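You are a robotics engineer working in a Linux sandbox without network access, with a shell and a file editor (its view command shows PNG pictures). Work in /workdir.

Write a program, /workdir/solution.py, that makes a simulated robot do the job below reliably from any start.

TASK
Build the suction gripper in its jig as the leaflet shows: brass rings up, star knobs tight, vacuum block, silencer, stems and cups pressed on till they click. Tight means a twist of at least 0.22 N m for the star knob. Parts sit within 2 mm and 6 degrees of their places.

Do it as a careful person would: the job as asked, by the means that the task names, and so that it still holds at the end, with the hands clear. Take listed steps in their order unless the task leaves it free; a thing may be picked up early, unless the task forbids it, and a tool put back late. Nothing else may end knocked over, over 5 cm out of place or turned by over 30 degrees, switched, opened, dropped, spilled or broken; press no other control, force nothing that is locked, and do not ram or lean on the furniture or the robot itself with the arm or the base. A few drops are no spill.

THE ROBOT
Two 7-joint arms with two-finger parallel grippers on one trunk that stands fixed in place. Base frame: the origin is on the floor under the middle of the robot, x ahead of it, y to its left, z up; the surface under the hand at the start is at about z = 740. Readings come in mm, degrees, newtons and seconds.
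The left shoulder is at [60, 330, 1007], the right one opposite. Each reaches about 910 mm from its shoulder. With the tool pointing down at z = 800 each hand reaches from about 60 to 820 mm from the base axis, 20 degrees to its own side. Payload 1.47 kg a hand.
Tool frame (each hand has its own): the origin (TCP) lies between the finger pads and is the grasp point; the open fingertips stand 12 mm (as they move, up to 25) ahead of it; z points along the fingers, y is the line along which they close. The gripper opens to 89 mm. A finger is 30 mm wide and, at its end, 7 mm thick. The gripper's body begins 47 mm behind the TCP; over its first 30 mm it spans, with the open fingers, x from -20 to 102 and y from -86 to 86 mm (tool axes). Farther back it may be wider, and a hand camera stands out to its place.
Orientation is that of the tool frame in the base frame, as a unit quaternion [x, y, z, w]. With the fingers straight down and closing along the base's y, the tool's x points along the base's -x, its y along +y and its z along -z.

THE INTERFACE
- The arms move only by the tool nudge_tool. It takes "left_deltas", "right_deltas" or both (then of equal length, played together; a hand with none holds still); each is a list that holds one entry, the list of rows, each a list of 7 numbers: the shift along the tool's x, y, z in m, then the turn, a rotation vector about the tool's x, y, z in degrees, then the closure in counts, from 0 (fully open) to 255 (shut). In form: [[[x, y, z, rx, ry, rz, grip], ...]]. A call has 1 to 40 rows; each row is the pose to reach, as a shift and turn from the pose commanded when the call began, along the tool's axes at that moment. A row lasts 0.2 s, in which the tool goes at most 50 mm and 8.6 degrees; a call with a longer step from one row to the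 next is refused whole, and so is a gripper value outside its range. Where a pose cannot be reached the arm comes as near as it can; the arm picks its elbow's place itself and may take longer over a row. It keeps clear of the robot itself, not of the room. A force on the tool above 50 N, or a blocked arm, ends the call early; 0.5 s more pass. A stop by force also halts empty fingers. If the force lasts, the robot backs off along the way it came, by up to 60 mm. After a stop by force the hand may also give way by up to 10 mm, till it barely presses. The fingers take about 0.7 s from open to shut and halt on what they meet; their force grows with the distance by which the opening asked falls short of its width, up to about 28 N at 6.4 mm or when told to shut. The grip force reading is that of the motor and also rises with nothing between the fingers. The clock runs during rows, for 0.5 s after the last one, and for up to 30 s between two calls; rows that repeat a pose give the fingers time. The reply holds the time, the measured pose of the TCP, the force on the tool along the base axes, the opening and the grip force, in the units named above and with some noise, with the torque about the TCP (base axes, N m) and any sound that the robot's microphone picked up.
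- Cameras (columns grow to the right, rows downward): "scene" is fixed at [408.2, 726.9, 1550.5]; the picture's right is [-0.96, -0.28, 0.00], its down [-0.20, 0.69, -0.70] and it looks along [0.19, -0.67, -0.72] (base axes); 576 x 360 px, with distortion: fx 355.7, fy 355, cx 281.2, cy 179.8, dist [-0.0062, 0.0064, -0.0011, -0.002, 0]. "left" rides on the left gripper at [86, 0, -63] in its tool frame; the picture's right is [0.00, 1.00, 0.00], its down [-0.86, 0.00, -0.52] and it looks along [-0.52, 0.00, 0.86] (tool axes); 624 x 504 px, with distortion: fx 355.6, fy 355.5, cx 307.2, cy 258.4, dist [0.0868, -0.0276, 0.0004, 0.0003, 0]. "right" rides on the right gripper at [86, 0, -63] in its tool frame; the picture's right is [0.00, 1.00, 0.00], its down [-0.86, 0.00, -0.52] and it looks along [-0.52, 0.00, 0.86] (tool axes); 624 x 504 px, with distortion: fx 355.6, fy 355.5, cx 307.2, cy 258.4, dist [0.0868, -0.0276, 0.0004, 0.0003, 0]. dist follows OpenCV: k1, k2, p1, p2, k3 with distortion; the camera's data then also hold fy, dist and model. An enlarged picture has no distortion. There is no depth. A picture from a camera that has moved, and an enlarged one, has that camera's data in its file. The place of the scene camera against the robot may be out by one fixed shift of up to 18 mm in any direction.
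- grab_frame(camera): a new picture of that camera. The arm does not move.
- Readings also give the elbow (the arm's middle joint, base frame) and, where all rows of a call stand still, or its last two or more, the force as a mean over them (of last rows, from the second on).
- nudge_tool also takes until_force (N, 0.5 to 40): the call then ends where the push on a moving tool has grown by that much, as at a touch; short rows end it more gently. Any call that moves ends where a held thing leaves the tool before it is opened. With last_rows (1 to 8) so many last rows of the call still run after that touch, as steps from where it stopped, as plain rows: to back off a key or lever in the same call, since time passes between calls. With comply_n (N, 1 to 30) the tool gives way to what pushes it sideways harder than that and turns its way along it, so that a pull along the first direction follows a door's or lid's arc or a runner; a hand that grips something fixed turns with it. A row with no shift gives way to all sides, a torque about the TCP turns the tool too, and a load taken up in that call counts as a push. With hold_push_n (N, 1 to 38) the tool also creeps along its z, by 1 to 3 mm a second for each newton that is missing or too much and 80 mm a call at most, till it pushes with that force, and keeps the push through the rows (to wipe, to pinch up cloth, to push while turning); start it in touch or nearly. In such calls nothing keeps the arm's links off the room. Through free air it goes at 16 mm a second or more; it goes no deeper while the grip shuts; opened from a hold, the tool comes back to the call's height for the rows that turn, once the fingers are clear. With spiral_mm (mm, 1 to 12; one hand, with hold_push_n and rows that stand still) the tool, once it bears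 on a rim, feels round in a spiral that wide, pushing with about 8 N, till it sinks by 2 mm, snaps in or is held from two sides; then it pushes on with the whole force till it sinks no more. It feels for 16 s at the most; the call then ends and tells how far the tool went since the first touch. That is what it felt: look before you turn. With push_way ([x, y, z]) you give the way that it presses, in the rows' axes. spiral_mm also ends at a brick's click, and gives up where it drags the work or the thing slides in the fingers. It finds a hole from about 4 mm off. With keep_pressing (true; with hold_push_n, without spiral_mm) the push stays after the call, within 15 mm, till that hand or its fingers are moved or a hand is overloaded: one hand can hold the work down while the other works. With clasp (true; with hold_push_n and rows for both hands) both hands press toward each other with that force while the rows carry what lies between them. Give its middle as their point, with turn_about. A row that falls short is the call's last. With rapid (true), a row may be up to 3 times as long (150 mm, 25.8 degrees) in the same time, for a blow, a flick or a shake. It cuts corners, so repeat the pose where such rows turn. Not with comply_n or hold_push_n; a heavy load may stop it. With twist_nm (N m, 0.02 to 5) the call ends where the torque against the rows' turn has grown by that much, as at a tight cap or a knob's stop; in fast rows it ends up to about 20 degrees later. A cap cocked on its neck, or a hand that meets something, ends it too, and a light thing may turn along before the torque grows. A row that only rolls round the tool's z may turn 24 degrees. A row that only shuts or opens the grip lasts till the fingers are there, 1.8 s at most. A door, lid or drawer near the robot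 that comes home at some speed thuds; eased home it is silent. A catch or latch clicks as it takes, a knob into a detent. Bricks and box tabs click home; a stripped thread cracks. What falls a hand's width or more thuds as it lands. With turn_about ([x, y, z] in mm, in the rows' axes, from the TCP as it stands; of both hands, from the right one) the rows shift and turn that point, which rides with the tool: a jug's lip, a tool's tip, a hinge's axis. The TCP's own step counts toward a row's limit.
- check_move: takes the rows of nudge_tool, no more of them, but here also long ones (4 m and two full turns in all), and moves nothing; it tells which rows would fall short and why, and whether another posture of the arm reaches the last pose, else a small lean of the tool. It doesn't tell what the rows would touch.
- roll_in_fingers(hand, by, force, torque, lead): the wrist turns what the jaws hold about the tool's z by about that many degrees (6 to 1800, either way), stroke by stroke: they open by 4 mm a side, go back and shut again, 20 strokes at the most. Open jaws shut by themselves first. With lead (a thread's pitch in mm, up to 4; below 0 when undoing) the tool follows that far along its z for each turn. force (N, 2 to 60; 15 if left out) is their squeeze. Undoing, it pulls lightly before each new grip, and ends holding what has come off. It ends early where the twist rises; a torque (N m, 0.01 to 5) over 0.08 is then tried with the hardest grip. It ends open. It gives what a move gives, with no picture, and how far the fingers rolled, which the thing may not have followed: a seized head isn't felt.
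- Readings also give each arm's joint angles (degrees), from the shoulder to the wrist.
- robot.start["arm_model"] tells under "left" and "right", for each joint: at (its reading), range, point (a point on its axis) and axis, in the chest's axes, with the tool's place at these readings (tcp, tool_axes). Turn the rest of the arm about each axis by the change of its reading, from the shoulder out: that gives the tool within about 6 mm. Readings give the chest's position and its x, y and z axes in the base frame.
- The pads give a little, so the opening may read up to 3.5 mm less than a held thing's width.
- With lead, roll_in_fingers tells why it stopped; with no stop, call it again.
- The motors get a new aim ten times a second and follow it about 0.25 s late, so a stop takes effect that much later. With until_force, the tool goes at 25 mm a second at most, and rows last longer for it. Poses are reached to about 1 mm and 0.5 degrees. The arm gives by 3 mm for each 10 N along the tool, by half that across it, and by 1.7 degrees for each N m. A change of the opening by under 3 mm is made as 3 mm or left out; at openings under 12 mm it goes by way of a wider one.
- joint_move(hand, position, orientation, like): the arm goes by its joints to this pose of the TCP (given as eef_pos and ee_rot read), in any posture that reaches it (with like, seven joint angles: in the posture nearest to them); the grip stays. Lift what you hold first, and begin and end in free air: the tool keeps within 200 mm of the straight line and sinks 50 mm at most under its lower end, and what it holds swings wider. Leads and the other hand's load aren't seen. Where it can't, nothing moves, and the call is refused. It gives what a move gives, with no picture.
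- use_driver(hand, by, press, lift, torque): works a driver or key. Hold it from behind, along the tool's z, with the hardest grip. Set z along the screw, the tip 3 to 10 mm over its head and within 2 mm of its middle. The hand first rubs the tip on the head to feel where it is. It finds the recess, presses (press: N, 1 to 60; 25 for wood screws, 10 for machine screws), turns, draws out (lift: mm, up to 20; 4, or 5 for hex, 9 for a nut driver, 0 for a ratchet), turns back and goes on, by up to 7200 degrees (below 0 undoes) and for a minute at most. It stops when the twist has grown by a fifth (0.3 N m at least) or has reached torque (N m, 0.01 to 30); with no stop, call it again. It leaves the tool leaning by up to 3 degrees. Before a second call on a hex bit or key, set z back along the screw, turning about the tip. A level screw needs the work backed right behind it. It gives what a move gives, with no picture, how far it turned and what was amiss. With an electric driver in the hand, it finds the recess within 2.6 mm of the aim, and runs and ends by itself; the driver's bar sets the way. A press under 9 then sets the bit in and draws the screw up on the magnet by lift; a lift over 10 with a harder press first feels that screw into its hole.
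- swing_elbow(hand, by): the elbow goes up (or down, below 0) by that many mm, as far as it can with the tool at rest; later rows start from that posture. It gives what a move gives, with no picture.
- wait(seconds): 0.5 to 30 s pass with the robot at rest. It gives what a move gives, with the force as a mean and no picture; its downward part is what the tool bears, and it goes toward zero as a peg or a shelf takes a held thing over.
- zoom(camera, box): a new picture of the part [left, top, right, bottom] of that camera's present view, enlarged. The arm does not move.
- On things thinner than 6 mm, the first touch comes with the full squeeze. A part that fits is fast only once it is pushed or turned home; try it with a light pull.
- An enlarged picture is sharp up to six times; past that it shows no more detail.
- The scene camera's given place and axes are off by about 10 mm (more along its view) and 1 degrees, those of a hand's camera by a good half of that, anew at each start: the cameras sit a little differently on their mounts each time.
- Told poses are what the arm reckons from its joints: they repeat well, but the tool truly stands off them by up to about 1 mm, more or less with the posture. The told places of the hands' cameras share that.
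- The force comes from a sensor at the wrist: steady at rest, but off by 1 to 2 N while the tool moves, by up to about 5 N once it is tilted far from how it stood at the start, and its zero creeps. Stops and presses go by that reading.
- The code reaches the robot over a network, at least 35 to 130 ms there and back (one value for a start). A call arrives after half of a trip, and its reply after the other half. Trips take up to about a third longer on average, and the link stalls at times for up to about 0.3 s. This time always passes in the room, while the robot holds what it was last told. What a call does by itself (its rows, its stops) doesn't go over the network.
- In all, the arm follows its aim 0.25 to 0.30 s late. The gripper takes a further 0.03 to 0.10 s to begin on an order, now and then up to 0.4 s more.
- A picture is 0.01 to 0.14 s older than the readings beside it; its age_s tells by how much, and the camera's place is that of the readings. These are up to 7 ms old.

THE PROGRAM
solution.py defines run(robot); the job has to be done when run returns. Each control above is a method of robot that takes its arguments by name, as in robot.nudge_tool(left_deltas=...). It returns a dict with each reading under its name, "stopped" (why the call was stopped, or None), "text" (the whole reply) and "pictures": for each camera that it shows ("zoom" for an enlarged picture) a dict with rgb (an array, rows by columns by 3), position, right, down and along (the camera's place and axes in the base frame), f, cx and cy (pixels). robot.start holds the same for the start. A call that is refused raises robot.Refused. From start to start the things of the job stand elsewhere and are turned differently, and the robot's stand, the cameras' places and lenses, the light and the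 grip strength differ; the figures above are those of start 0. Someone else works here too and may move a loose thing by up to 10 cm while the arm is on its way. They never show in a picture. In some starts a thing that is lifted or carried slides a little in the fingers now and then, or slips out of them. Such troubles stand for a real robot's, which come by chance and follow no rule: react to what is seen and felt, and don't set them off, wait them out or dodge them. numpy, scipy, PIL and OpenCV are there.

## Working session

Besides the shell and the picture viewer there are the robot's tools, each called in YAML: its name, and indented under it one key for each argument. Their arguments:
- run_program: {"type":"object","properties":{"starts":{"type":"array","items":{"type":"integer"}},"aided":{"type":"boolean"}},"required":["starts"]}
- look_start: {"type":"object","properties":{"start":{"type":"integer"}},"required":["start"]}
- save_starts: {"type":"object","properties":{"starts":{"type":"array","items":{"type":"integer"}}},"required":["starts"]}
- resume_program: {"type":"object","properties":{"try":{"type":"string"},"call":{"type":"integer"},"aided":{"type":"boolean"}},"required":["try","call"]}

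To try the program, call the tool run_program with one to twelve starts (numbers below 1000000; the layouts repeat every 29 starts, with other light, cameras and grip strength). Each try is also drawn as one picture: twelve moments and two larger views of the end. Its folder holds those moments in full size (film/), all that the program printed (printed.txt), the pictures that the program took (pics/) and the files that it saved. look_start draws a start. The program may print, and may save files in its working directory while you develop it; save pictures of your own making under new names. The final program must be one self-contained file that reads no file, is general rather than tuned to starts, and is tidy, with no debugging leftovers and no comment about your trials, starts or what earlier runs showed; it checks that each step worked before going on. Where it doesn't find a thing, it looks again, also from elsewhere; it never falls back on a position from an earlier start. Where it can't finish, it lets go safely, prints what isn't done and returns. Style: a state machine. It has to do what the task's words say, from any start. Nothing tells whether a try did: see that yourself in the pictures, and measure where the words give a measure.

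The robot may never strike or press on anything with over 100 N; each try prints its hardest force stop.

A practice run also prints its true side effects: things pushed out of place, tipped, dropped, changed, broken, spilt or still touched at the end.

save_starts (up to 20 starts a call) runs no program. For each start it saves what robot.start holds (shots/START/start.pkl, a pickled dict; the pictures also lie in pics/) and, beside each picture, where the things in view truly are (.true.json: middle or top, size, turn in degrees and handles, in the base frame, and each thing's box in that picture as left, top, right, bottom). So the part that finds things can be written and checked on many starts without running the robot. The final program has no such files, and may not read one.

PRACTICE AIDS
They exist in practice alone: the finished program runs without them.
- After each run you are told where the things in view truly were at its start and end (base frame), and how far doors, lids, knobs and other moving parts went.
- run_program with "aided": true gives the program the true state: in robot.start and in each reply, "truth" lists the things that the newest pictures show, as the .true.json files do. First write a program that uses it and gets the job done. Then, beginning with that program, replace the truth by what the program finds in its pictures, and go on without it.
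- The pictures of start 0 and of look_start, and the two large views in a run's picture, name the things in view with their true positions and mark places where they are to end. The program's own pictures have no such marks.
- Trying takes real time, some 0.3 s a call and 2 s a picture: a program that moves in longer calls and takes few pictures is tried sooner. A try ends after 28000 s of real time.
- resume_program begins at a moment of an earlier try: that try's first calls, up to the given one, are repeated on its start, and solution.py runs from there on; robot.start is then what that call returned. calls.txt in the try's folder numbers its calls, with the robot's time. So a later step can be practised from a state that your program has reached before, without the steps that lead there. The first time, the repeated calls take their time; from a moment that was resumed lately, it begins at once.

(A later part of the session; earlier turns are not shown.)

```bash
cd /workdir && cat src/g_task.py
```

```text
# ------------------------------------------------------------------ the job

HOVER = 22.0
PROBE_RINGS = [[], *(sorted(circle(0, 0, 0, radius, 1.4)[0].tolist()) for radius in (1.4, 2.7))]
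PRESS_LIMIT = 42.0
TIGHT, THREAD_PITCH, STROKE = 0.32, 1.25, 120
MOST_SETBACKS, MOST_SEARCHES, MOST_STATES = 40, 5, 400


class State(Enum):
    SURVEY = auto()
    CHOOSE = auto()
    SEARCH = auto()
    PICK = auto()
    HAND_OVER = auto()
    SET_DOWN = auto()
    INSERT = auto()
    INSPECT = auto()
    FASTEN = auto()
    REVIEW = auto()
    RECOVER = auto()
    FINISH = auto()


def overhead(x, y):
    """The tool pose that has the camera looking straight down on a point of the bench."""
    return pointing((x, y, TABLE + 410), -UP, -Y) @ inv(MOUNT)


def misfit(pose, place, kind):
    """How far a part is from a place: sideways and upward in mm, and its lean and its turn in degrees."""
    offset = pose[:3, 3] - place[:3, 3]
    spin = abs(wrap(heading(pose[:, 0]) - heading(place[:, 0]), 180)) if kind.keyed else 0.0
    return np.hypot(*offset[:2]), offset[2], angle_between(pose[:3, 2], place[:3, 2]), spin


class Builder:
    """The state machine; each state has a method that does its work and returns the next state."""

    def __init__(self, robot):
        self.robot = robot
        self.hands = [Hand(robot, side) for side in ('right', 'left')]
        self.bench = Bench()
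        self.planner = Planner(self.bench, self.hands)
        self.hand = self.hands[0]
        self.seat = self.carry = self.touch = self.outlook = self.lost_at = self.trouble = None
        self.setbacks = self.vain_searches = 0

    def run(self):
        work = {State.SURVEY: self.survey, State.SEARCH: self.search, State.CHOOSE: self.choose,
                State.PICK: self.pick, State.HAND_OVER: self.hand_over, State.SET_DOWN: self.set_down,
                State.INSERT: self.insert, State.INSPECT: self.inspect, State.FASTEN: self.fasten,
                State.REVIEW: self.review, State.RECOVER: self.recover}
        state = State.SURVEY
        for _ in range(MOST_STATES):
            if state is State.FINISH:
                break
            try:
                state = work[state]()
            except (Setback, self.robot.Refused, ValueError) as trouble:
                self.trouble, self.setbacks = trouble, self.setbacks + 1
                state = State.RECOVER if self.setbacks < MOST_SETBACKS else State.FINISH
        self.finish()

    # -------------------------------------------------------------- getting about

    def travel(self, hand, pose, swivel=0.0):
        """Bring the hand to a pose in free air, with the other one out of its way."""
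        for other in self.hands:
            if other is not hand and not other.parked:
                self.park(other)
        self.hand, hand.parked = hand, False
        self.drive(hand, pose, swivel)

    def park(self, hand):
        self.drive(hand, overhead(380, 560 * np.sign(SHOULDER[hand.side][1])), 0.0)
        hand.parked = True

    def drive(self, hand, pose, swivel):
        goal = solve_arm(hand.side, pose, swivel)[0][0]
        if np.abs(goal - hand.joints).max() < 25 and np.linalg.norm(vector(inv(hand.aim) @ pose)) < 8:
            return
        legs, refusals = self.planner.route(hand, goal), 0
        while legs:
            if hand.jump(pose if len(legs) == 1 else arm_frames(hand.side, legs[0])[0], legs[0]):
                legs.pop(0)
            elif hand.stopped:
                raise Setback('the arm was stopped on its way')
            elif refusals == 3:
                raise Unreachable('the arm found no way')
            else:
                refusals += 1
                legs.insert(0, (hand.joints + legs[0]) / 2)

    def look_at(self, point, distance, size, used=()):
        """The hand that has gone to take pictures of a point, and these."""
        stop, hand = self.planner.viewpoint(point, distance, used)
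        if stop is None:
            raise Unreachable('there is no place to look from')
        self.travel(hand, stop.pose, stop.swivel)
        return hand, hand.study(point, size)

    def register(self, views, hiders=()):
        """Tie the pictures to the jig; gives the move from the bench's frame to the one that the arm now tells."""
        bench, spread = self.bench, (1.5, 1.5, 1.5, 0.25, 0.25, 0.25)
        drift = fit([bench.jig, *bench.built], views[:1], spread, 3.0, [*hiders, *bench.loose])
        for view in views:
            view.rebase(inv(drift))
        hiders = [Thing(t.kind, inv(drift) @ t.pose) for t in hiders]
        if bench.built:
            move = fit(bench.built, views, (1.0, 1.0, 0.001, 0.001, 0.001, 0.4), 2.5, [bench.jig, *hiders])
            for part in bench.built:
                part.pose = move @ part.pose
        return drift

    # -------------------------------------------------------------- finding things

    def find_jig(self):
        views = [hand.first_view for hand in self.hands]
        for point in ((550, 0), (550, -200), (450, 200), None):
            found = [jig for view in views
                     for jig in search(JIG, UPRIGHT, [view], [], lambda points: points[:, 0] > 200, tries=2)]
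            jig = max(found, key=lambda t: t.quality, default=None)
            if jig and jig.quality > 0.3:
                return jig
            if point:
                self.travel(self.hand, overhead(*point))
                views = [self.hand.look()]
        raise Setback('the jig is not to be seen')

    def survey(self):
        """Calibrate both cameras on the jig, and map the bench from above."""
        bench, wide, overheads = self.bench, [], []
        bench.jig, places = self.find_jig(), []
        middle = bench.jig.pose[:3, 3]
        for hand in self.hands:
            outward, side = unit((middle - SHOULDER[hand.side]) * [1, 1, 0]), np.sign(SHOULDER[hand.side][1])
            way, views = unit(0.27 * outward - UP), []
            for roll in (-135, -45, 45, 135):
                self.travel(hand, pointing(middle - 245 * way, way, outward) @ turn(z=roll))
                views.append(hand.look())
            for y in middle[1] + side * np.array([10, 225, 435]):
                self.travel(hand, overhead(middle[0] + 10, y))
                views.append(hand.look())
                overheads += [views[-1], *(hand.zoom(views[-1], (middle[0] + x, y, TABLE), 320) for x in (-100, 130))]
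            hand.camera.correction = np.eye(4)
            places.append(calibrate(hand.camera, views[:5], bench.jig))
            if places[-1].quality < 0.6:
                raise Setback('the camera could not be calibrated on the jig')
            wide += views
        bench.jig.pose = places[0].pose @ small(vector(inv(places[0].pose) @ places[1].pose) / 2)
        bench.map_out(wide)
        bench.find(overheads)
        return State.SEARCH

    def search(self):
        """Look for the missing parts: around the place where one was lost, and then all over the bench."""
        bench = self.bench
        start = bench.jig.centre if self.lost_at is None else self.lost_at
        low, high = bench.mat + [(100, 20), (40, -20)]
        points = grid(np.linspace(low[0], high[0], 3), np.linspace(low[1], high[1], 5), [TABLE])
        points = [start * [1, 1, 0] + TABLE * UP] * 2 + sorted(points, key=lambda p: np.linalg.norm(p - start))
        used = []
        for i, point in enumerate(points):
            if not any(map(bench.missing, PARTS)):
                break
            with suppress(Unreachable):
                hand, views = self.look_at(point, 360, 300, used if i < 2 or self.vain_searches else ())
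                used = [-views[0].pose[:3, 2]]
                bench.confirm(views[1:], point, 200)
                for kind in filter(bench.missing, PARTS):
                    self.follow_up(hand, views, kind)
        if any(map(bench.missing, PARTS)):
            bench.mirages.clear()
        self.lost_at = None
        return State.CHOOSE

    def follow_up(self, hand, views, kind):
        """Enlarge the places where the pictures may show a missing part, and take in the best that do."""
        bench, checked, found, radius = self.bench, [], [], kind.shape.radius
        for suspect in bench.suspects(kind, views, 4):
            if len(checked) < 5 and all(np.linalg.norm(suspect.centre - p) > min(radius, 45) for p in checked):
                checked.append(suspect.centre)
                close = hand.zoom(views[0], suspect.centre, 2 * radius + 30)
                options = [locate(suspect, [close], bench.things()), *bench.suspects(kind, [close], 1)]
                best = askew(max(options, key=lambda t: t.quality), close, bench.things())
                found.append(discounted(best, [close], bench.things()))
                bench.take_in(found, PLAIN)
                if not bench.missing(kind):
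                    return
        bench.take_in(found, CERTAIN)

    def choose(self):
        """Take up the next step of the leaflet."""
        bench = self.bench
        self.seat = seat = next((seat for seat in bench.seats if not seat.done), None)
        if seat is None:
            return State.REVIEW
        if seat.part:
            return State.INSPECT
        if self.vain_searches > MOST_SEARCHES:
            return State.FINISH
        if not any(part.kind is seat.kind for part in bench.loose):
            self.vain_searches += 1
            return State.SEARCH
        self.carry = (seat.kind is ARM and self.planner.clearing()) or self.planner.next_carry(seat)
        if self.carry:
            return State.PICK
        self.lost_at = next(part.centre for part in bench.loose if part.kind is seat.kind)
        bench.loose = [part for part in bench.loose if part.kind is not seat.kind]
        self.vain_searches += 1
        return State.SEARCH

    # -------------------------------------------------------------- carrying

    def pick(self):
        """Look at the part from close by, take it and lift it."""
        bench, hand, part, take = self.bench, self.carry.hand, self.carry.part, self.carry.take
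        self.touch, self.lost_at = take.pose, part.centre
        self.travel(hand, take.before, take.swivel)
        hand.move_fingers(take.opening)
        bench.confirm(hand.study(part.centre, 2 * part.shape.radius + 40), part.centre, 90)
        if part not in bench.loose:
            return State.SEARCH
        move = part.pose @ inv(take.target)
        pose = move @ take.pose
        if np.linalg.norm(vector(inv(take.pose) @ pose)) > 8 or not self.planner.still_free(take, pose, part):
            return State.CHOOSE
        bench.loose.remove(part)
        self.grasp(hand, take, pose, part)
        self.lost_at = None
        hand.step(*(take.after - take.pose)[:3, 3], speed=80)
        return State.INSERT if self.carry.seat else State.HAND_OVER if self.carry.sequel else State.SET_DOWN

    @staticmethod
    def grasp(hand, take, pose, part):
        """Go in along the fingers to the pose, and close them on the part."""
        hand.glide(pose @ shift(z=-55), 100)
        hand.glide(pose, 25, until_force=7)
        if np.linalg.norm(hand.pose[:3, 3] - pose[:3, 3]) > 4.5:
            raise Setback('the fingers met something on their way to the part')
        hand.move_fingers(part.kind.grip_opening)
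        if not take.width - 3.5 < hand.opening < take.span + 2.5:
            raise Setback('the fingers did not close on the part as they should')
        slack = vector(inv(hand.pose) @ pose)
        hand.held = Held(part.kind, shift(slack[0], 0, slack[2]) @ inv(pose) @ part.pose, part.kind.grip_opening + 1.2)

    def hand_over(self):
        """Hold the part up, and let the other hand take it."""
        giver, offer, taker, catch = self.hand, self.carry.leave, self.carry.sequel.hand, self.carry.sequel.take
        self.touch, kind = offer.pose, giver.held.kind
        self.travel(giver, offer.pose, offer.swivel)
        taker.parked = False
        self.drive(taker, catch.before, catch.swivel)
        taker.move_fingers(catch.opening)
        self.regard_held(giver, giver.study(apply(offer.target, kind.shape.centre), 2 * kind.shape.radius))
        part = Thing(kind, giver.pose @ giver.held.offset)
        try:
            self.grasp(taker, catch, part.pose @ inv(catch.target) @ catch.pose, part)
        except Setback:
            taker.move_fingers(catch.opening)
            taker.glide(catch.before)
            raise
        self.hand, self.carry, giver.held = taker, self.carry.sequel, None
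        giver.move_fingers(offer.opening)
        giver.glide(offer.after, 100)
        return State.INSERT

    def regard_held(self, hand, views):
        """Measure how the part now sits between the fingers."""
        held, tool = hand.held, views[0].tool
        squash = np.diag([1, min(1, hand.opening / CUP.pinches[0].width) if held.kind is CUP else 1, 1, 1])
        part = Thing(held.kind, tool @ squash @ held.offset)
        seen = in_fingers(part, views)
        if seen.quality < 0.35:
            raise Setback('the part does not sit in the fingers as it should')
        held.offset = inv(tool) @ seen.pose @ inv(part.pose) @ tool @ held.offset

    def tool_for(self, hand, place):
        """The tool pose nearest to the present one that has the held part at a place, or an equal one."""
        now = hand.aim @ hand.held.offset
        spin = vector(inv(place) @ now)[5]
        return place @ turn(z=180 * round(spin / 180) if hand.held.kind.keyed else spin) @ inv(hand.held.offset)

    def let_go(self, hand, opening):
        hand.held = None
        hand.move_fingers(opening)
        hand.step(z=LIFT, speed=100)

    def set_down(self):
        """Lay the held part on a free spot; one that is given up for lost is then searched for afresh."""
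        hand, leave = self.hand, self.carry.leave
        self.touch, kind = leave.pose, hand.held.kind
        self.travel(hand, leave.before, leave.swivel)
        hand.glide(raised(leave.pose, 15), 100)
        hand.glide(raised(leave.pose, -9), 15, until_force=3)
        self.let_go(hand, leave.opening)
        if self.lost_at is not None:
            return State.SEARCH
        self.planner.laid.append(landed(kind, leave.target))
        self.bench.loose.append(self.planner.laid[-1])
        return State.CHOOSE

    def line_up(self, hand, seat):
        """The tool pose that brings the held part into its seat, from a look at both."""
        bench, kind = self.bench, seat.kind
        part = Thing(kind, hand.pose @ hand.held.offset)
        mouth = bench.place_of(seat)[:3, 3] + kind.entry * UP
        views = hand.study((mouth + part.centre) / 2, 2 * min(kind.shape.radius, 60) + 45)
        self.regard_held(hand, views)
        drift = self.register(views, [Thing(kind, hand.pose @ hand.held.offset)])
        if not bench.verify(views[0], (BEAM, ARM), [Thing(kind, views[0].tool @ hand.held.offset)]):
            raise Setback('a part has left its seat')
        if seat.parent:
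            parent, lean = seat.parent.part, 1.5 if seat.parent.kind is STEM else 0.001
            hiders = [Thing(kind, views[0].tool @ hand.held.offset), *bench.things(parent)]
            parent.pose = fit([parent], views, (0.7, 0.7, 0.001, lean, lean, 0.3), 1.5, hiders) @ parent.pose
        return self.tool_for(hand, drift @ raised(bench.place_of(seat), kind.proud))

    def insert(self):
        """Lower the held part into its seat, by eye and then by feel, and let it go."""
        hand, seat, leave = self.hand, self.seat, self.carry.leave
        self.touch, goal, depth = leave.pose, leave.pose, seat.kind.entry - seat.kind.proud
        self.travel(hand, leave.before, leave.swivel)
        hand.clicked = False
        for ring in PROBE_RINGS:
            for _ in range(3):
                hand.glide(raised(goal, depth + HOVER), 80)
                goal, before = self.line_up(hand, seat), goal
                if np.linalg.norm(vector(inv(before) @ goal)) < 4:
                    break
            if any(self.sinks_in(hand, shift(*probe) @ goal, depth) for probe in [(0, 0, 0), *ring]):
                self.expect_in_seat(fastened=hand.clicked)
                self.let_go(hand, leave.opening)
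                return State.INSPECT
        raise Setback('the part does not go into its seat')

    def expect_in_seat(self, fastened):
        """Note that the part should now stand in its seat; the inspection tells whether it does."""
        seat = self.seat
        seat.part = Thing(seat.kind, raised(self.bench.place_of(seat), seat.kind.proud))
        seat.fastened = fastened or not seat.kind.proud

    @staticmethod
    def sinks_in(hand, goal, depth):
        """Lower the held part from `depth` over the goal till it touches; one that stays out is lifted again."""
        hand.glide(raised(goal, depth + 3), 60)
        unloaded = hand.force
        hand.glide(raised(goal, -1.5), 12, until_force=4)
        if 1.7 < (hand.pose - goal)[2, 3] < depth - 3:
            hand.bear_down(unloaded, 8, (hand.pose - goal)[2, 3])
        if (hand.pose - goal)[2, 3] < min(depth / 2 + 0.2, 4):
            return True
        hand.glide(raised(goal, depth + 3), 30)
        return False

    # -------------------------------------------------------------- fastening and checking

    def inspect(self):
        """See from above whether the part stands in its seat."""
        bench, seat = self.bench, self.seat
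        part, kind = seat.part, seat.kind
        stop, hand = self.planner.from_above(apply(part.pose, kind.top * UP), kind.work_opening, part)
        if stop is None:
            raise Setback('there is no room over the part')
        self.travel(hand, stop.before, stop.swivel)
        hand.move_fingers(kind.work_opening)
        views = hand.study(part.centre, 2 * kind.shape.radius + 30)
        seat.part = None
        drift = self.register(views, [part])
        place, others = bench.place_of(seat), bench.things()
        seen = seated(part, views, others)
        seen = brass_up(seen, views[-1], others) if kind is ARM else seen
        aside, above, lean, spin = misfit(seen.pose, place, kind)
        found = seen.quality > (CERTAIN if kind is STEM else LIKELY)
        if not found or aside > 2.5 or above > kind.proud + 4 or lean > 8 or spin > 5:
            if any(other.parent is seat and other.kind.proud and other.fastened for other in bench.seats):
                return State.FINISH
            if found:
                bench.loose.append(seen)
                return State.CHOOSE
            self.lost_at = part.centre
            return State.SEARCH
        seat.part = seen
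        self.outlook = stop.before
        self.touch = shift(*apply(drift @ seen.pose, kind.top * UP) - apply(part.pose, kind.top * UP)) @ stop.pose
        seat.done = seat.fastened and above < 2
        return State.CHOOSE if seat.done else State.FASTEN

    def fasten(self):
        """Screw a knob tight, or press a part on till it clicks."""
        hand, seat = self.hand, self.seat
        seat.tries += 1
        if seat.tries > 4:
            return State.FINISH
        seat.fastened = self.screw(hand, self.touch) if seat.kind is KNOB else self.press(hand, self.touch)
        if seat.fastened:
            seat.part.pose[2, 3] = self.bench.place_of(seat)[2, 3]
        hand.glide(raised(self.touch, 25), 100)
        hand.glide(self.outlook, 100)
        return State.INSPECT

    def screw(self, hand, pose):
        """Run the knob down its thread, and then tighten it."""
        hand.glide(raised(pose, 20), 100)
        if not hand.glide(pose, 25, until_force=7):
            raise Setback('the fingers met something on their way to the knob')
        way = np.clip(self.seat.part.pose[2, 3] - self.bench.place_of(self.seat)[2, 3], 0.2, KNOB.proud)
        calls = int(np.ceil(way / THREAD_PITCH / 2))
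        for _ in range(calls):
            hand.read(self.robot.roll_in_fingers(hand=hand.side, by=360 * way / THREAD_PITCH / calls, force=30,
                                                 torque=TIGHT, lead=THREAD_PITCH))
            snug = 'rose to the torque' in hand.text
            hand.aim_fingers(hand.opening)
            hand.glide(pointing((*pose[:2, 3], max(hand.pose[2, 3], pose[2, 3] - way - 1)), -UP, hand.pose[:3, 0]))
            if snug:
                break
        return any(self.tighten(hand) for _ in range(4))

    @staticmethod
    def tighten(hand):
        """One slow stroke on the knob's flats, in steps; says whether the twist, read at rest, came to TIGHT."""
        hand.glide(hand.aim @ turn(z=-STROKE))
        unloaded, turned = hand.twist, 0
        hand.move_fingers(0)
        gripped = hand.opening > KNOB.pinches[0].width - 6
        while gripped and turned < STROKE and hand.twist - unloaded < TIGHT:
            step = 6 if hand.twist - unloaded < TIGHT / 4 else 2
            hand.glide(hand.aim @ turn(z=step))
            turned += step
        tight = hand.twist - unloaded >= TIGHT
        hand.move_fingers(KNOB.work_opening + 3)
        return tight

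    def press(self, hand, pose):
        hand.glide(raised(pose, 5), 80)
        unloaded = hand.force
        hand.glide(raised(pose, -5), 10, until_force=3)
        hand.bear_down(unloaded, PRESS_LIMIT, 14, self.bench.brace_for(self.seat))
        hand.step(z=8, speed=30)
        return hand.clicked

    def review(self):
        """Look the finished gripper over; a part that no longer shows in its seat is taken up again."""
        bench = self.bench
        _, views = self.look_at(bench.jig.centre + 50 * UP, 330, 240)
        self.register(views)
        return State.FINISH if bench.verify(views[1], PARTS) else State.CHOOSE

    # -------------------------------------------------------------- when something goes wrong

    def recover(self):
        """Get the hand free and empty, and go on from what the cameras then show."""
        hand, bench = self.hand, self.bench
        if self.touch is not None and not isinstance(self.trouble, Dropped):
            self.planner.failed.append(self.touch)
        self.touch = None
        if isinstance(self.trouble, Dropped) and hand.held:
            part, hand.held = Thing(hand.held.kind, hand.pose @ hand.held.offset), None
            self.lost_at = part.centre
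            if self.carry.seat and misfit(part.pose, bench.place_of(self.seat), part.kind)[0] < 12:
                self.expect_in_seat(fastened=False)
        if not hand.held:
            hand.move_fingers(min(hand.opening + 12, FULL_OPENING))
        if hand.pose[2, 3] < TABLE + 180:
            hand.step(z=40, speed=60)
        if not hand.held:
            return State.SURVEY if bench.mat is None else State.SEARCH
        self.carry = self.planner.unloading(hand)
        if self.carry is None:
            return State.FINISH
        self.lost_at = apply(self.carry.leave.target, hand.held.kind.shape.centre)
        return State.SET_DOWN

    def finish(self):
        """Let go safely, draw back and tell what is left undone."""
        for hand in self.hands:
            try:
                if hand.held:
                    hand.glide(shift(z=TABLE + 25 - hand.pose[2, 3]) @ hand.aim, 25, until_force=4)
                    self.let_go(hand, FULL_OPENING)
                self.park(hand)
            except (Setback, self.robot.Refused) as trouble:
                print(f'The {hand.side} hand could not draw back: {trouble}')
        undone = [seat.kind.name for seat in self.bench.seats if not seat.done]
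        print('Not done: ' + ', '.join(undone) if undone else 'The suction gripper is built.')


def run(robot):
    Builder(robot).run()
```

```bash
cd /workdir && cat src/a_geom.py src/b_models.py
```

```text
"""Builds the suction gripper in its jig, in the order of the leaflet.

The hand cameras are calibrated on the jig, and the parts are found by fitting their edges to the pictures.
Each part is then taken, measured between the fingers, lowered into its seat by eye and by feel, screwed tight
or pressed till it clicks, and looked at once more. `Builder`, at the end, is the state machine that does this.
Lengths are in mm, angles in degrees and forces in newtons; poses are 4 x 4 matrices in the base frame.
"""
import heapq
import itertools
from contextlib import suppress
from copy import copy
from dataclasses import dataclass, replace
from enum import Enum, auto
from functools import lru_cache
from time import process_time

import cv2
import numpy as np
from scipy.optimize import least_squares
from scipy.spatial import KDTree
from scipy.spatial.transform import Rotation

X, Y, Z = np.eye(3)
UP, UPRIGHT = Z, np.eye(4)
TABLE = 740.0
MAT, GREY, RED, ORANGE, YELLOW, BLUE, CREAM, DARK = (1 << i for i in range(8))


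# ------------------------------------------------------------------ geometry

def unit(v):
    v = np.asarray(v, float)
    return v / np.maximum(np.linalg.norm(v, axis=-1, keepdims=True), 1e-9)


def dot(a, b):
    return (a * b).sum(-1)


def shift(x=0.0, y=0.0, z=0.0):
    pose = np.eye(4)
    pose[:3, 3] = x, y, z
    return pose


def turn(x=0.0, y=0.0, z=0.0):
    """Pose that turns by a rotation vector in degrees."""
    pose = np.eye(4)
    pose[:3, :3] = cv2.Rodrigues(np.radians(np.array([x, y, z], float)))[0]
    return pose


def small(v):
    """Pose from a shift (mm) and a rotation vector (degrees)."""
    return shift(*v[:3]) @ turn(*v[3:6])


def about(point, move):
    return shift(*point) @ move @ shift(*-np.asarray(point))


def raised(pose, height):
    return shift(z=height) @ pose


def vector(pose):
    return np.r_[pose[:3, 3], Rotation.from_matrix(pose[:3, :3]).as_rotvec(degrees=True)]


def inv(pose):
    return np.linalg.inv(pose)


def apply(pose, points):
    return np.asarray(points, float) @ pose[:3, :3].T + pose[:3, 3]


def heading(direction):
    return float(np.degrees(np.arctan2(direction[1], direction[0])))


def angle_between(a, b):
    return float(np.degrees(np.arccos(np.clip(unit(a) @ unit(b), -1, 1))))


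def wrap(angle, period=360.0):
    return (angle + period / 2) % period - period / 2


def within(points, low, high):
    return ((points > low) & (points < high)).all(-1)


def grid(*ticks):
    return np.array(list(itertools.product(*ticks)), float)


def spaced(a, b, step):
    """Evenly spread points between a and b, without the ends."""
    a, b = np.asarray(a, float), np.asarray(b, float)
    n = max(1, round(np.linalg.norm(b - a) / step))
    return a + np.multiply.outer((np.arange(n) + 0.5) / n, b - a)


def circle(x, y, z, r, step):
    t = np.linspace(0, 2 * np.pi, max(8, round(2 * np.pi * r / step)), endpoint=False)
    return np.c_[x + r * np.cos(t), y + r * np.sin(t), z + 0 * t], np.c_[-np.sin(t), np.cos(t), 0 * t]


def loop(corners):
    return [(corners[i - 1], corners[i]) for i in range(len(corners))]


def rectangle(x0, x1, y0, y1, z):
    return loop([(x0, y0, z), (x1, y0, z), (x1, y1, z), (x0, y1, z)])


def uprights(x0, x1, y0, y1, z0, z1):
    return [((x, y, z0), (x, y, z1)) for x in (x0, x1) for y in (y0, y1)]


def wireframe(x0, x1, y0, y1, z0, z1):
    return rectangle(x0, x1, y0, y1, z0) + rectangle(x0, x1, y0, y1, z1) + uprights(x0, x1, y0, y1, z0, z1)


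class Shape:
    """A rigid form: its solids, their coloured skin, and the edges that a camera can see on it.

    boxes are (x0, x1, y0, y1, z0, z1, colour); cones and cores are (x, y, z0, r0, z1, r1, colour)
    about z, and cones also show an outline; lines are (from, to); rings are (x, y, z, r) about z;
    bores are rings that lie sunk in the top and show from above.
    """

    def __init__(self, boxes=(), cones=(), cores=(), lines=(), rings=(), bores=(), step=2.0, grain=4.0,
                 see_through=False):
        boxes = np.array(boxes, float).reshape(-1, 7)
        self.low = np.minimum(boxes[:, 0:6:2], boxes[:, 1:6:2])
        self.high = np.maximum(boxes[:, 0:6:2], boxes[:, 1:6:2])
        self.cones = np.array(cones, float).reshape(-1, 7)
        self.rounds = np.array([*cones, *cores], float).reshape(-1, 7)
        self.step, self.see_through = step, see_through
        self.bores = [circle(*ring, step / 2) for ring in bores]
        strokes = [(np.zeros((0, 3)), np.zeros((0, 3)))] + [circle(*ring, step) for ring in rings]
        strokes += [self.stroke(a, b) for a, b in lines]
        self.points, self.tangents = (np.vstack(part) for part in zip(*strokes))
        patches = []
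        for low, high, colour in zip(self.low, self.high, boxes[:, 6]):
            ticks = [np.r_[a, spaced(a, b, grain), b] for a, b in zip(low, high)]
            lattice = np.stack(np.meshgrid(*ticks), -1).reshape(-1, 3)
            faces = ((lattice == low) | (lattice == high)).sum(1)
            patches += [(lattice[faces == 1], colour), (lattice[faces > 1], 0)]
        for x, y, z0, r0, z1, r1, colour in self.rounds:
            patches += [(circle(x, y, z, r, grain)[0], colour) for z, r in spaced((z0, r0), (z1, r1), grain)]
            for z, rim in ((z0, r0), (z1, r1)):
                patches += [(circle(x, y, z, r, grain)[0], colour) for r in spaced(0, rim, grain)]
                patches.append((circle(x, y, z, rim, grain)[0], 0))
        skin = np.vstack([points for points, _ in patches])
        colours = np.concatenate([np.full(len(points), int(colour)) for points, colour in patches])
        outside = self.distance(skin) > -0.3
        self.skin, self.colours = skin[outside], colours[outside]
        self.bounds = self.skin.min(0), self.skin.max(0)
        self.centre = sum(self.bounds) / 2
        self.radius = np.linalg.norm(self.skin - self.centre, axis=1).max()

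    def stroke(self, a, b):
        points = spaced(a, b, self.step)
        return points, np.tile(unit(np.subtract(b, a)), (len(points), 1))

    def edges(self, eye):
        """The edge points that can be seen from the eye, and their directions."""
        strokes = [(self.points, self.tangents)]
        for x, y, z0, r0, z1, r1, _ in self.cones:
            rel = eye - [x, y, z0]
            c = (r0 + (r1 - r0) / (z1 - z0) * rel[2]) / max(np.hypot(rel[0], rel[1]), 1e-6)
            if abs(c) < 1:
                for t in np.arctan2(rel[1], rel[0]) + np.array([-1, 1]) * np.arccos(c):
                    strokes.append(self.stroke((x + r0 * np.cos(t), y + r0 * np.sin(t), z0),
                                               (x + r1 * np.cos(t), y + r1 * np.sin(t), z1)))
        points, tangents = (np.vstack(part) for part in zip(*strokes))
        seen = ~self.hides(points, eye) | self.see_through
        strokes = [(points[seen], tangents[seen])] + self.bores * bool(eye[2] > np.hypot(eye[0], eye[1]))
        return tuple(np.vstack(part) for part in zip(*strokes))

    def hides(self, points, eye, grow=-0.2):
        """Which of the points this shape hides from the eye."""
        points = points[:, None]
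        ray = eye - points
        ray = np.where(np.abs(ray) < 1e-6, 1e-6, ray)
        t0, t1 = (self.low - grow - points) / ray, (self.high + grow - points) / ray
        hidden = (np.maximum(np.minimum(t0, t1).max(2), 0) < np.minimum(np.maximum(t0, t1).min(2), 1)).any(1)
        x, y, z0, r0, z1, r1, _ = self.rounds.T
        (px, py, pz), (dx, dy, dz) = np.moveaxis(points, 2, 0), np.moveaxis(ray, 2, 0)
        t0, t1 = (z0 - grow - pz) / dz, (z1 + grow - pz) / dz
        low, high = np.maximum(np.minimum(t0, t1), 0), np.minimum(np.maximum(t0, t1), 1)
        nearest = np.clip(((x - px) * dx + (y - py) * dy) / (dx * dx + dy * dy), low, high)
        for t in (low, nearest, high):
            radius = r0 + (r1 - r0) * (pz + t * dz - z0) / (z1 - z0) + grow
            hidden |= ((low < high) & (np.hypot(px + t * dx - x, py + t * dy - y) < radius)).any(1)
        return hidden

    def distance(self, points):
        """How far each point is from the shape; below zero inside it."""
        best = np.full(len(points), 1e4)
        for low, high in zip(self.low, self.high):
            best = np.minimum(best, beyond(*(np.abs(points - (low + high) / 2) - (high - low) / 2).T))
        for x, y, z0, r0, z1, r1, _ in self.rounds:
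            radial = np.hypot(points[:, 0] - x, points[:, 1] - y) - np.interp(points[:, 2], (z0, z1), (r0, r1))
            best = np.minimum(best, beyond(radial, np.abs(points[:, 2] - (z0 + z1) / 2) - (z1 - z0) / 2))
        return best


def beyond(*gaps):
    """Signed distance from the gaps along perpendicular axes."""
    return np.sqrt(sum(np.maximum(gap, 0) ** 2 for gap in gaps)) + np.minimum(np.maximum.reduce(gaps), 0)


# ------------------------------------------------------------------ the things, in mm

SIDES = (-1, 1)
METAL = GREY | DARK


def lathe(profile, colour, ribs=(), bores=()):
    """A turned part from its (z, radius) profile."""
    cones = [(0, 0, z0, r0, z1, r1, colour) for (z0, r0), (z1, r1) in zip(profile, profile[1:]) if z1 > z0]
    return Shape(cones=cones, rings=[(0, 0, z, r) for z, r in [*profile, *ribs]], bores=bores, step=1.0, grain=3.0)


def jig_shape():
    boxes = [(-61, 61, -129, 129, 0, 10, METAL), (-20, 20, -25, 25, 10, 14, BLUE)]
    lines = rectangle(-60.8, 60.8, -129, 129, 10) + rectangle(-19.7, 19.7, -25, 25, 26)
    lines += wireframe(-26.9, 26.9, -33.9, 33.9, 10, 26)
    for s in SIDES:
        y = 85 * s
        boxes += [(19.7 * s, 26.9 * s, -33.9, 33.9, 10, 26, BLUE), (-20, 20, 25 * s, 33.9 * s, 10, 26, BLUE),
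                  (-9.9, 9.9, y - 9.9, y + 9.9, 10, 30, BLUE)]
        lines += wireframe(-9.9, 9.9, y - 9.9, y + 9.9, 10, 30)
        for x0, x1 in ((37.1, 46.9), (-37.1, -46.9)):
            boxes.append((x0, x1, y - 18.8, y + 18.8, 10, 49.8, BLUE))
            lines += rectangle(x0, x1, y - 18.8, y + 18.8, 10) + uprights(x0, x1, y - 18.8, y + 18.8, 10, 56)
            lines += [((x, y - 13.3, 49.8), (x, y + 13.3, 49.8)) for x in (x0, x1)]
            for k in SIDES:
                boxes.append((x0, x1, y + 13.3 * k, y + 18.8 * k, 49.8, 56, BLUE))
                lines += [((x0, y + k * side, z), (x1, y + k * side, z)) for side, z in ((18.8, 56), (13.3, 49.8))]
    return Shape(boxes, lines=lines, step=3.0)


def rack_shape():
    boxes = [(-16.5, 16.5, -88, 88, 0, 14, CREAM), (-9, 9, -103, 103, 0, 3, 0)]
    rings = [(0, y, 14, 6.5) for y in (-36, 0, 36, 72)] + [(0, -68, 14, 5)]
    lines = rectangle(-16.5, 16.5, -88, 88, 14) + rectangle(-9, 9, -103, 103, 3)
    return Shape(boxes, lines=lines, rings=rings, step=3.0)


def bin_shape():
    boxes = [(-115, 117, -72, 72, 0, 30, YELLOW), (-120, 117, -75, 75, 30, 82, YELLOW),
             (-50, 117, -75, 75, 82, 125, YELLOW)]
    lines = [((-114, -70, 0), (-114, 70, 0)), ((-120, -61, 80), (-120, 61, 80))]
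    for s in SIDES:
        boxes.append((-120, -50, 58 * s, 75 * s, 82, 125, YELLOW))
        lines += [((-114, 70 * s, 0), (-118, 75 * s, 125)), ((-118, 75 * s, 125), (-60, 75 * s, 125))]
    return Shape(boxes, lines=lines, step=5.0, grain=10.0, see_through=True)


def leaflet_shape():
    """The leaflet on its stand; the origin is the middle of its lower edge."""
    def face(y, s):
        return 0.5 * s, y, 0.866 * s

    heights = (0, 6, 14, 24, 40, 60, 85, 115, 150, 190, 230, 265)
    boxes = [(0.577 * z0 - 1, 193, -211, 211, z0, z1, 0) for z0, z1 in zip(heights, heights[1:])]
    lines = [(face(y, 3), face(y, 188)) for y in (-210, -201, 0, 201, 210)]
    lines += [(face(y, 99), face(y, 188)) for y in (-100, 100)]
    lines += [(face(-201, s), face(201, s)) for s in (2, 11, 98, 187)]
    return Shape(boxes, lines=lines, step=8.0, grain=12.0, see_through=True)


def beam_shape():
    bar, foot = (-114.8, 114.8, -12.6, 12.6, 15.7, 35.8), (-24.4, 24.4, -17.9, 17.9, 0, 15.7)
    pegs = [(x * s, r, z) for s in SIDES for x, r, z in ((85, 3.85, 58), (15, 2.9, 42))]
    return Shape([(*bar, METAL), (*foot, ORANGE)], cones=[(x, 0, 35.8, r, z - 1, r, METAL) for x, r, z in pegs],
                 lines=wireframe(*bar) + wireframe(*foot), rings=[(x, 0, z, r - 0.85) for x, r, z in pegs])


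def arm_shape():
    bar = (-85, 85, -12.5, 12.5, 0.3, 11.7)
    rings = [(70 * s, 0, 12, r) for s in SIDES for r in (7.3, 11)] + [(0, 0, 12, 5.3)]
    shape = Shape([(*bar, DARK)], lines=wireframe(*bar), rings=rings, step=1.5)
    ringed = (shape.skin[:, 2] > 11.6) & (np.hypot(np.abs(shape.skin[:, 0]) - 70, shape.skin[:, 1]) < 13)
    shape.colours[ringed] = 0
    brass = np.vstack([circle(70 * s, 0, 12, 9.2, 1.0)[0] for s in SIDES])
    shape.skin = np.vstack([shape.skin, brass])
    shape.colours = np.r_[shape.colours, np.full(len(brass), YELLOW | CREAM)]
    return shape


def knob_shape():
    t = np.radians(np.arange(0, 360, 5))
    r = 17.8 + 1.3 * np.cos(6 * t)
    lines = [line for z, inset in ((8.4, 0), (21.3, 0), (22, 0.7))
             for line in loop(np.c_[(r - inset) * np.cos(t), (r - inset) * np.sin(t), z + 0 * t])]
    lobes = [(13.6 * np.cos(a), 13.6 * np.sin(a), 8.4, 5.3, 21.4, 5.3, ORANGE) for a in t[::12]]
    return Shape(cones=[(0, 0, 0, 8.9, 8.4, 8.9, ORANGE)], cores=[(0, 0, 8.4, 16.3, 21.4, 16.3, ORANGE), *lobes],
                 lines=lines, rings=[(0, 0, 21.5, 4.35), (0, 0, 0, 4.7), (0, 0, 0, 8.9)])


def block_shape():
    body = (-24, 24, -12.95, 12.95, 0.15, 23.85)
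    rings = [(0, 0, 23.9, 5), (-15, 0, 0, 4), (15, 0, 0, 4)]
    return Shape([(*body, BLUE), (-30, 30, -4, 4, 10, 18, YELLOW)], lines=wireframe(*body), rings=rings, step=1.2)


def silencer_shape():
    return lathe([(0, 2.5), (1.5, 4), (10, 4), (10, 8), (36.4, 8), (38, 6.4)], GREY)


def stem_shape():
    profile = [(0, 4.8), (1.2, 6), (11.5, 6), (11.5, 9), (17.5, 9), (17.5, 6.8), (36.5, 6.8), (36.5, 8),
               (40.5, 8), (40.5, 3.5), (47.9, 3.5), (49, 2.4)]
    return lathe(profile, 0, ribs=[(z, 6.8) for z in (20.5, 22.5, 26.5, 28.5, 32.5, 34.5)])


def cup_shape():
    profile = [(0, 9), (9, 9), (12, 12.5), (15, 9.7), (22, 14.9)]
    return lathe(profile, RED, ribs=[(22, 13.9)], bores=[(0, 0, 15.8, 3.6)])


@lru_cache(None)
def gripper_shape(opening):
    """Fingers, body, camera and wrist in the tool frame, at a whole number of mm of opening."""
    half, tip = opening / 2, fingertip(opening)
    knuckle = np.interp(opening, (0, 19, 44, 89), (54, 61, 72, 86))
    boxes = [(-24, 24, -51, 51, -100, -42, 0), (-36, 36, -51, 51, -150, -100, 0), (-57, -24, -30, 30, -120, -78, 0),
             (20, 100, -20, 20, -130, -80, 0), (70, 96, -14, 14, -104, -65, 0), (70, 108, -14, 14, -104, -80, 0)]
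    for s in SIDES:
        boxes += [(-15, 15, half * s, (half + 7) * s, tip - 13, tip, 0),
                  (-15, 15, half * s, (half + 12) * s, tip - 38, tip - 13, 0),
                  (-17, 17, half * s, (half + 26) * s, tip - 56, tip - 36, 0),
                  (-19, 19, min(half, 25) * s, knuckle * s, -95, tip - 52, 0)]
    return Shape(boxes, cores=[(0, 0, -295, 46, -150, 44, 0)], grain=12.0)


def fingertip(opening):
    """How far the fingertips stand ahead of the TCP."""
    return float(np.interp(opening, (0, 19, 44, 68, 89), (24.5, 25, 23.5, 19, 12)))


@dataclass
class Pinch:
    """A way to take a part: the pads close on `centre` along `axis` (None: any diameter), `width` apart.

    The fingers go down to `depth` below the centre; the face that they press on reaches `face` above it.
    """
    centre: tuple
    axis: tuple
    width: float
    depth: float
    face: float = 0.0
    cost: float = 0.0


@dataclass(eq=False)
class Kind:
    """A kind of thing, which looks the same every `period` degrees about its z (0: it is round).

    Its middle lies within `key_reach` of something of the colour `key`. `rests` are the ways it can lie,
    the handiest first. It enters its seat by `entry`, and stands `proud` of it until it is fastened;
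    for that the fingertips come down to the height `top`, `work_opening` apart.
    """
    name: str
    shape: Shape
    period: float = 360.0
    key: int = 0
    key_reach: float = 0.0
    rests: tuple = ()
    pinches: tuple = ()
    entry: float = 0.0
    proud: float = 0.0
    top: float = 0.0
    work_opening: float = 0.0
    grip_opening: float = 0.0

    @property
    def keyed(self):
        """Whether its turn matters in its seat."""
        return self.period == 180

    @property
    def long(self):
        return self.shape.radius > 60


def lying(height, angle, spin=0.0):
    return shift(z=height) @ turn(y=angle) @ turn(z=spin)


JIG = Kind('jig', jig_shape(), 180, BLUE)
RACK = Kind('rack', rack_shape())
BIN = Kind('bin', bin_shape())
LEAFLET = Kind('leaflet', leaflet_shape())
BEAM = Kind('main beam', beam_shape(), 180, ORANGE, 20, rests=(UPRIGHT, lying(21.4, 105, 90)),
            pinches=(*(Pinch((x, 0, 26), Y, 25, 9, 10, abs(x) / 25) for x in (0, -25, 25, -50, 50)),
                     *(Pinch((x, 0, 26), Z, 20, 2, 10, 2.0) for x in (-50, 50))),
            entry=12, top=90)
ARM = Kind('cross arm', arm_shape(), 180, DARK, 6, rests=(UPRIGHT, lying(12.5, 90, 90)),
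           pinches=(*(Pinch((x, 0, 6), Y, 25, 4, 6, abs(x) / 30) for x in (0, -18, 18, -40, 40, -66, 66)),
                    *(Pinch((x, 0, 6), Z, 11.5, 2, 10, 2.0) for x in (0, -35, 35))),
           entry=22, top=50)
KNOB = Kind('star knob', knob_shape(), 60, ORANGE, 6, rests=(UPRIGHT, lying(19, 90), lying(5.2, 36), lying(22, 180)),
            pinches=(Pinch((0, 0, 15), None, 38, 7, 6), Pinch((0, 0, 11), Z, 22, 7, 6, 1.0)),
            entry=10.3, proud=7.3, top=9.5, work_opening=52)
BLOCK = Kind('vacuum block', block_shape(), 180, BLUE, 6, rests=(UPRIGHT, lying(13, 90, 90), lying(24, 180)),
             pinches=(*(Pinch((x, 0, 12), Y, 26, 8, 10, abs(x) / 20) for x in (0, -12, 12)),
                      Pinch((0, 0, 14), X, 60, 10, 0, 1.5), Pinch((0, 0, 12), Z, 24, 8, 10, 1.0)),
             entry=6, proud=1, top=24, work_opening=14)
SILENCER = Kind('silencer', silencer_shape(), 0, GREY, 0, rests=(lying(8, 90), lying(38, 180)),
                pinches=(Pinch((0, 0, 27), None, 16, 6.5, 2), Pinch((0, 0, 33), None, 16, 6.5, 2, 0.3),
                         Pinch((0, 0, 17), None, 16, 6.5, 2, 0.3), Pinch((0, 0, 19), Z, 38, 6.5, 0, 1.0)),
                entry=10, proud=1.5, top=38)
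STEM = Kind('cup stem', stem_shape(), 0, rests=(lying(9.6, 92.4),),
            pinches=(Pinch((0, 0, 15), None, 18, 7.5), Pinch((0, 0, 38.5), None, 16, 6.5, 0, 2.0),
                     Pinch((0, 0, 24.5), Z, 49, 7, 0, 1.0)),
            entry=11.5, proud=1.5, top=49)
CUP = Kind('suction cup', cup_shape(), 0, RED, 4,
           rests=(UPRIGHT, lying(8.8, 75), lying(19.5, 103), lying(22, 180)),
           pinches=(Pinch((0, 0, 20), None, 30, 10), Pinch((0, 0, 12), None, 30, 9, 0, 1.5)),
           entry=8.5, proud=1.5, top=22, work_opening=10, grip_opening=19)
```

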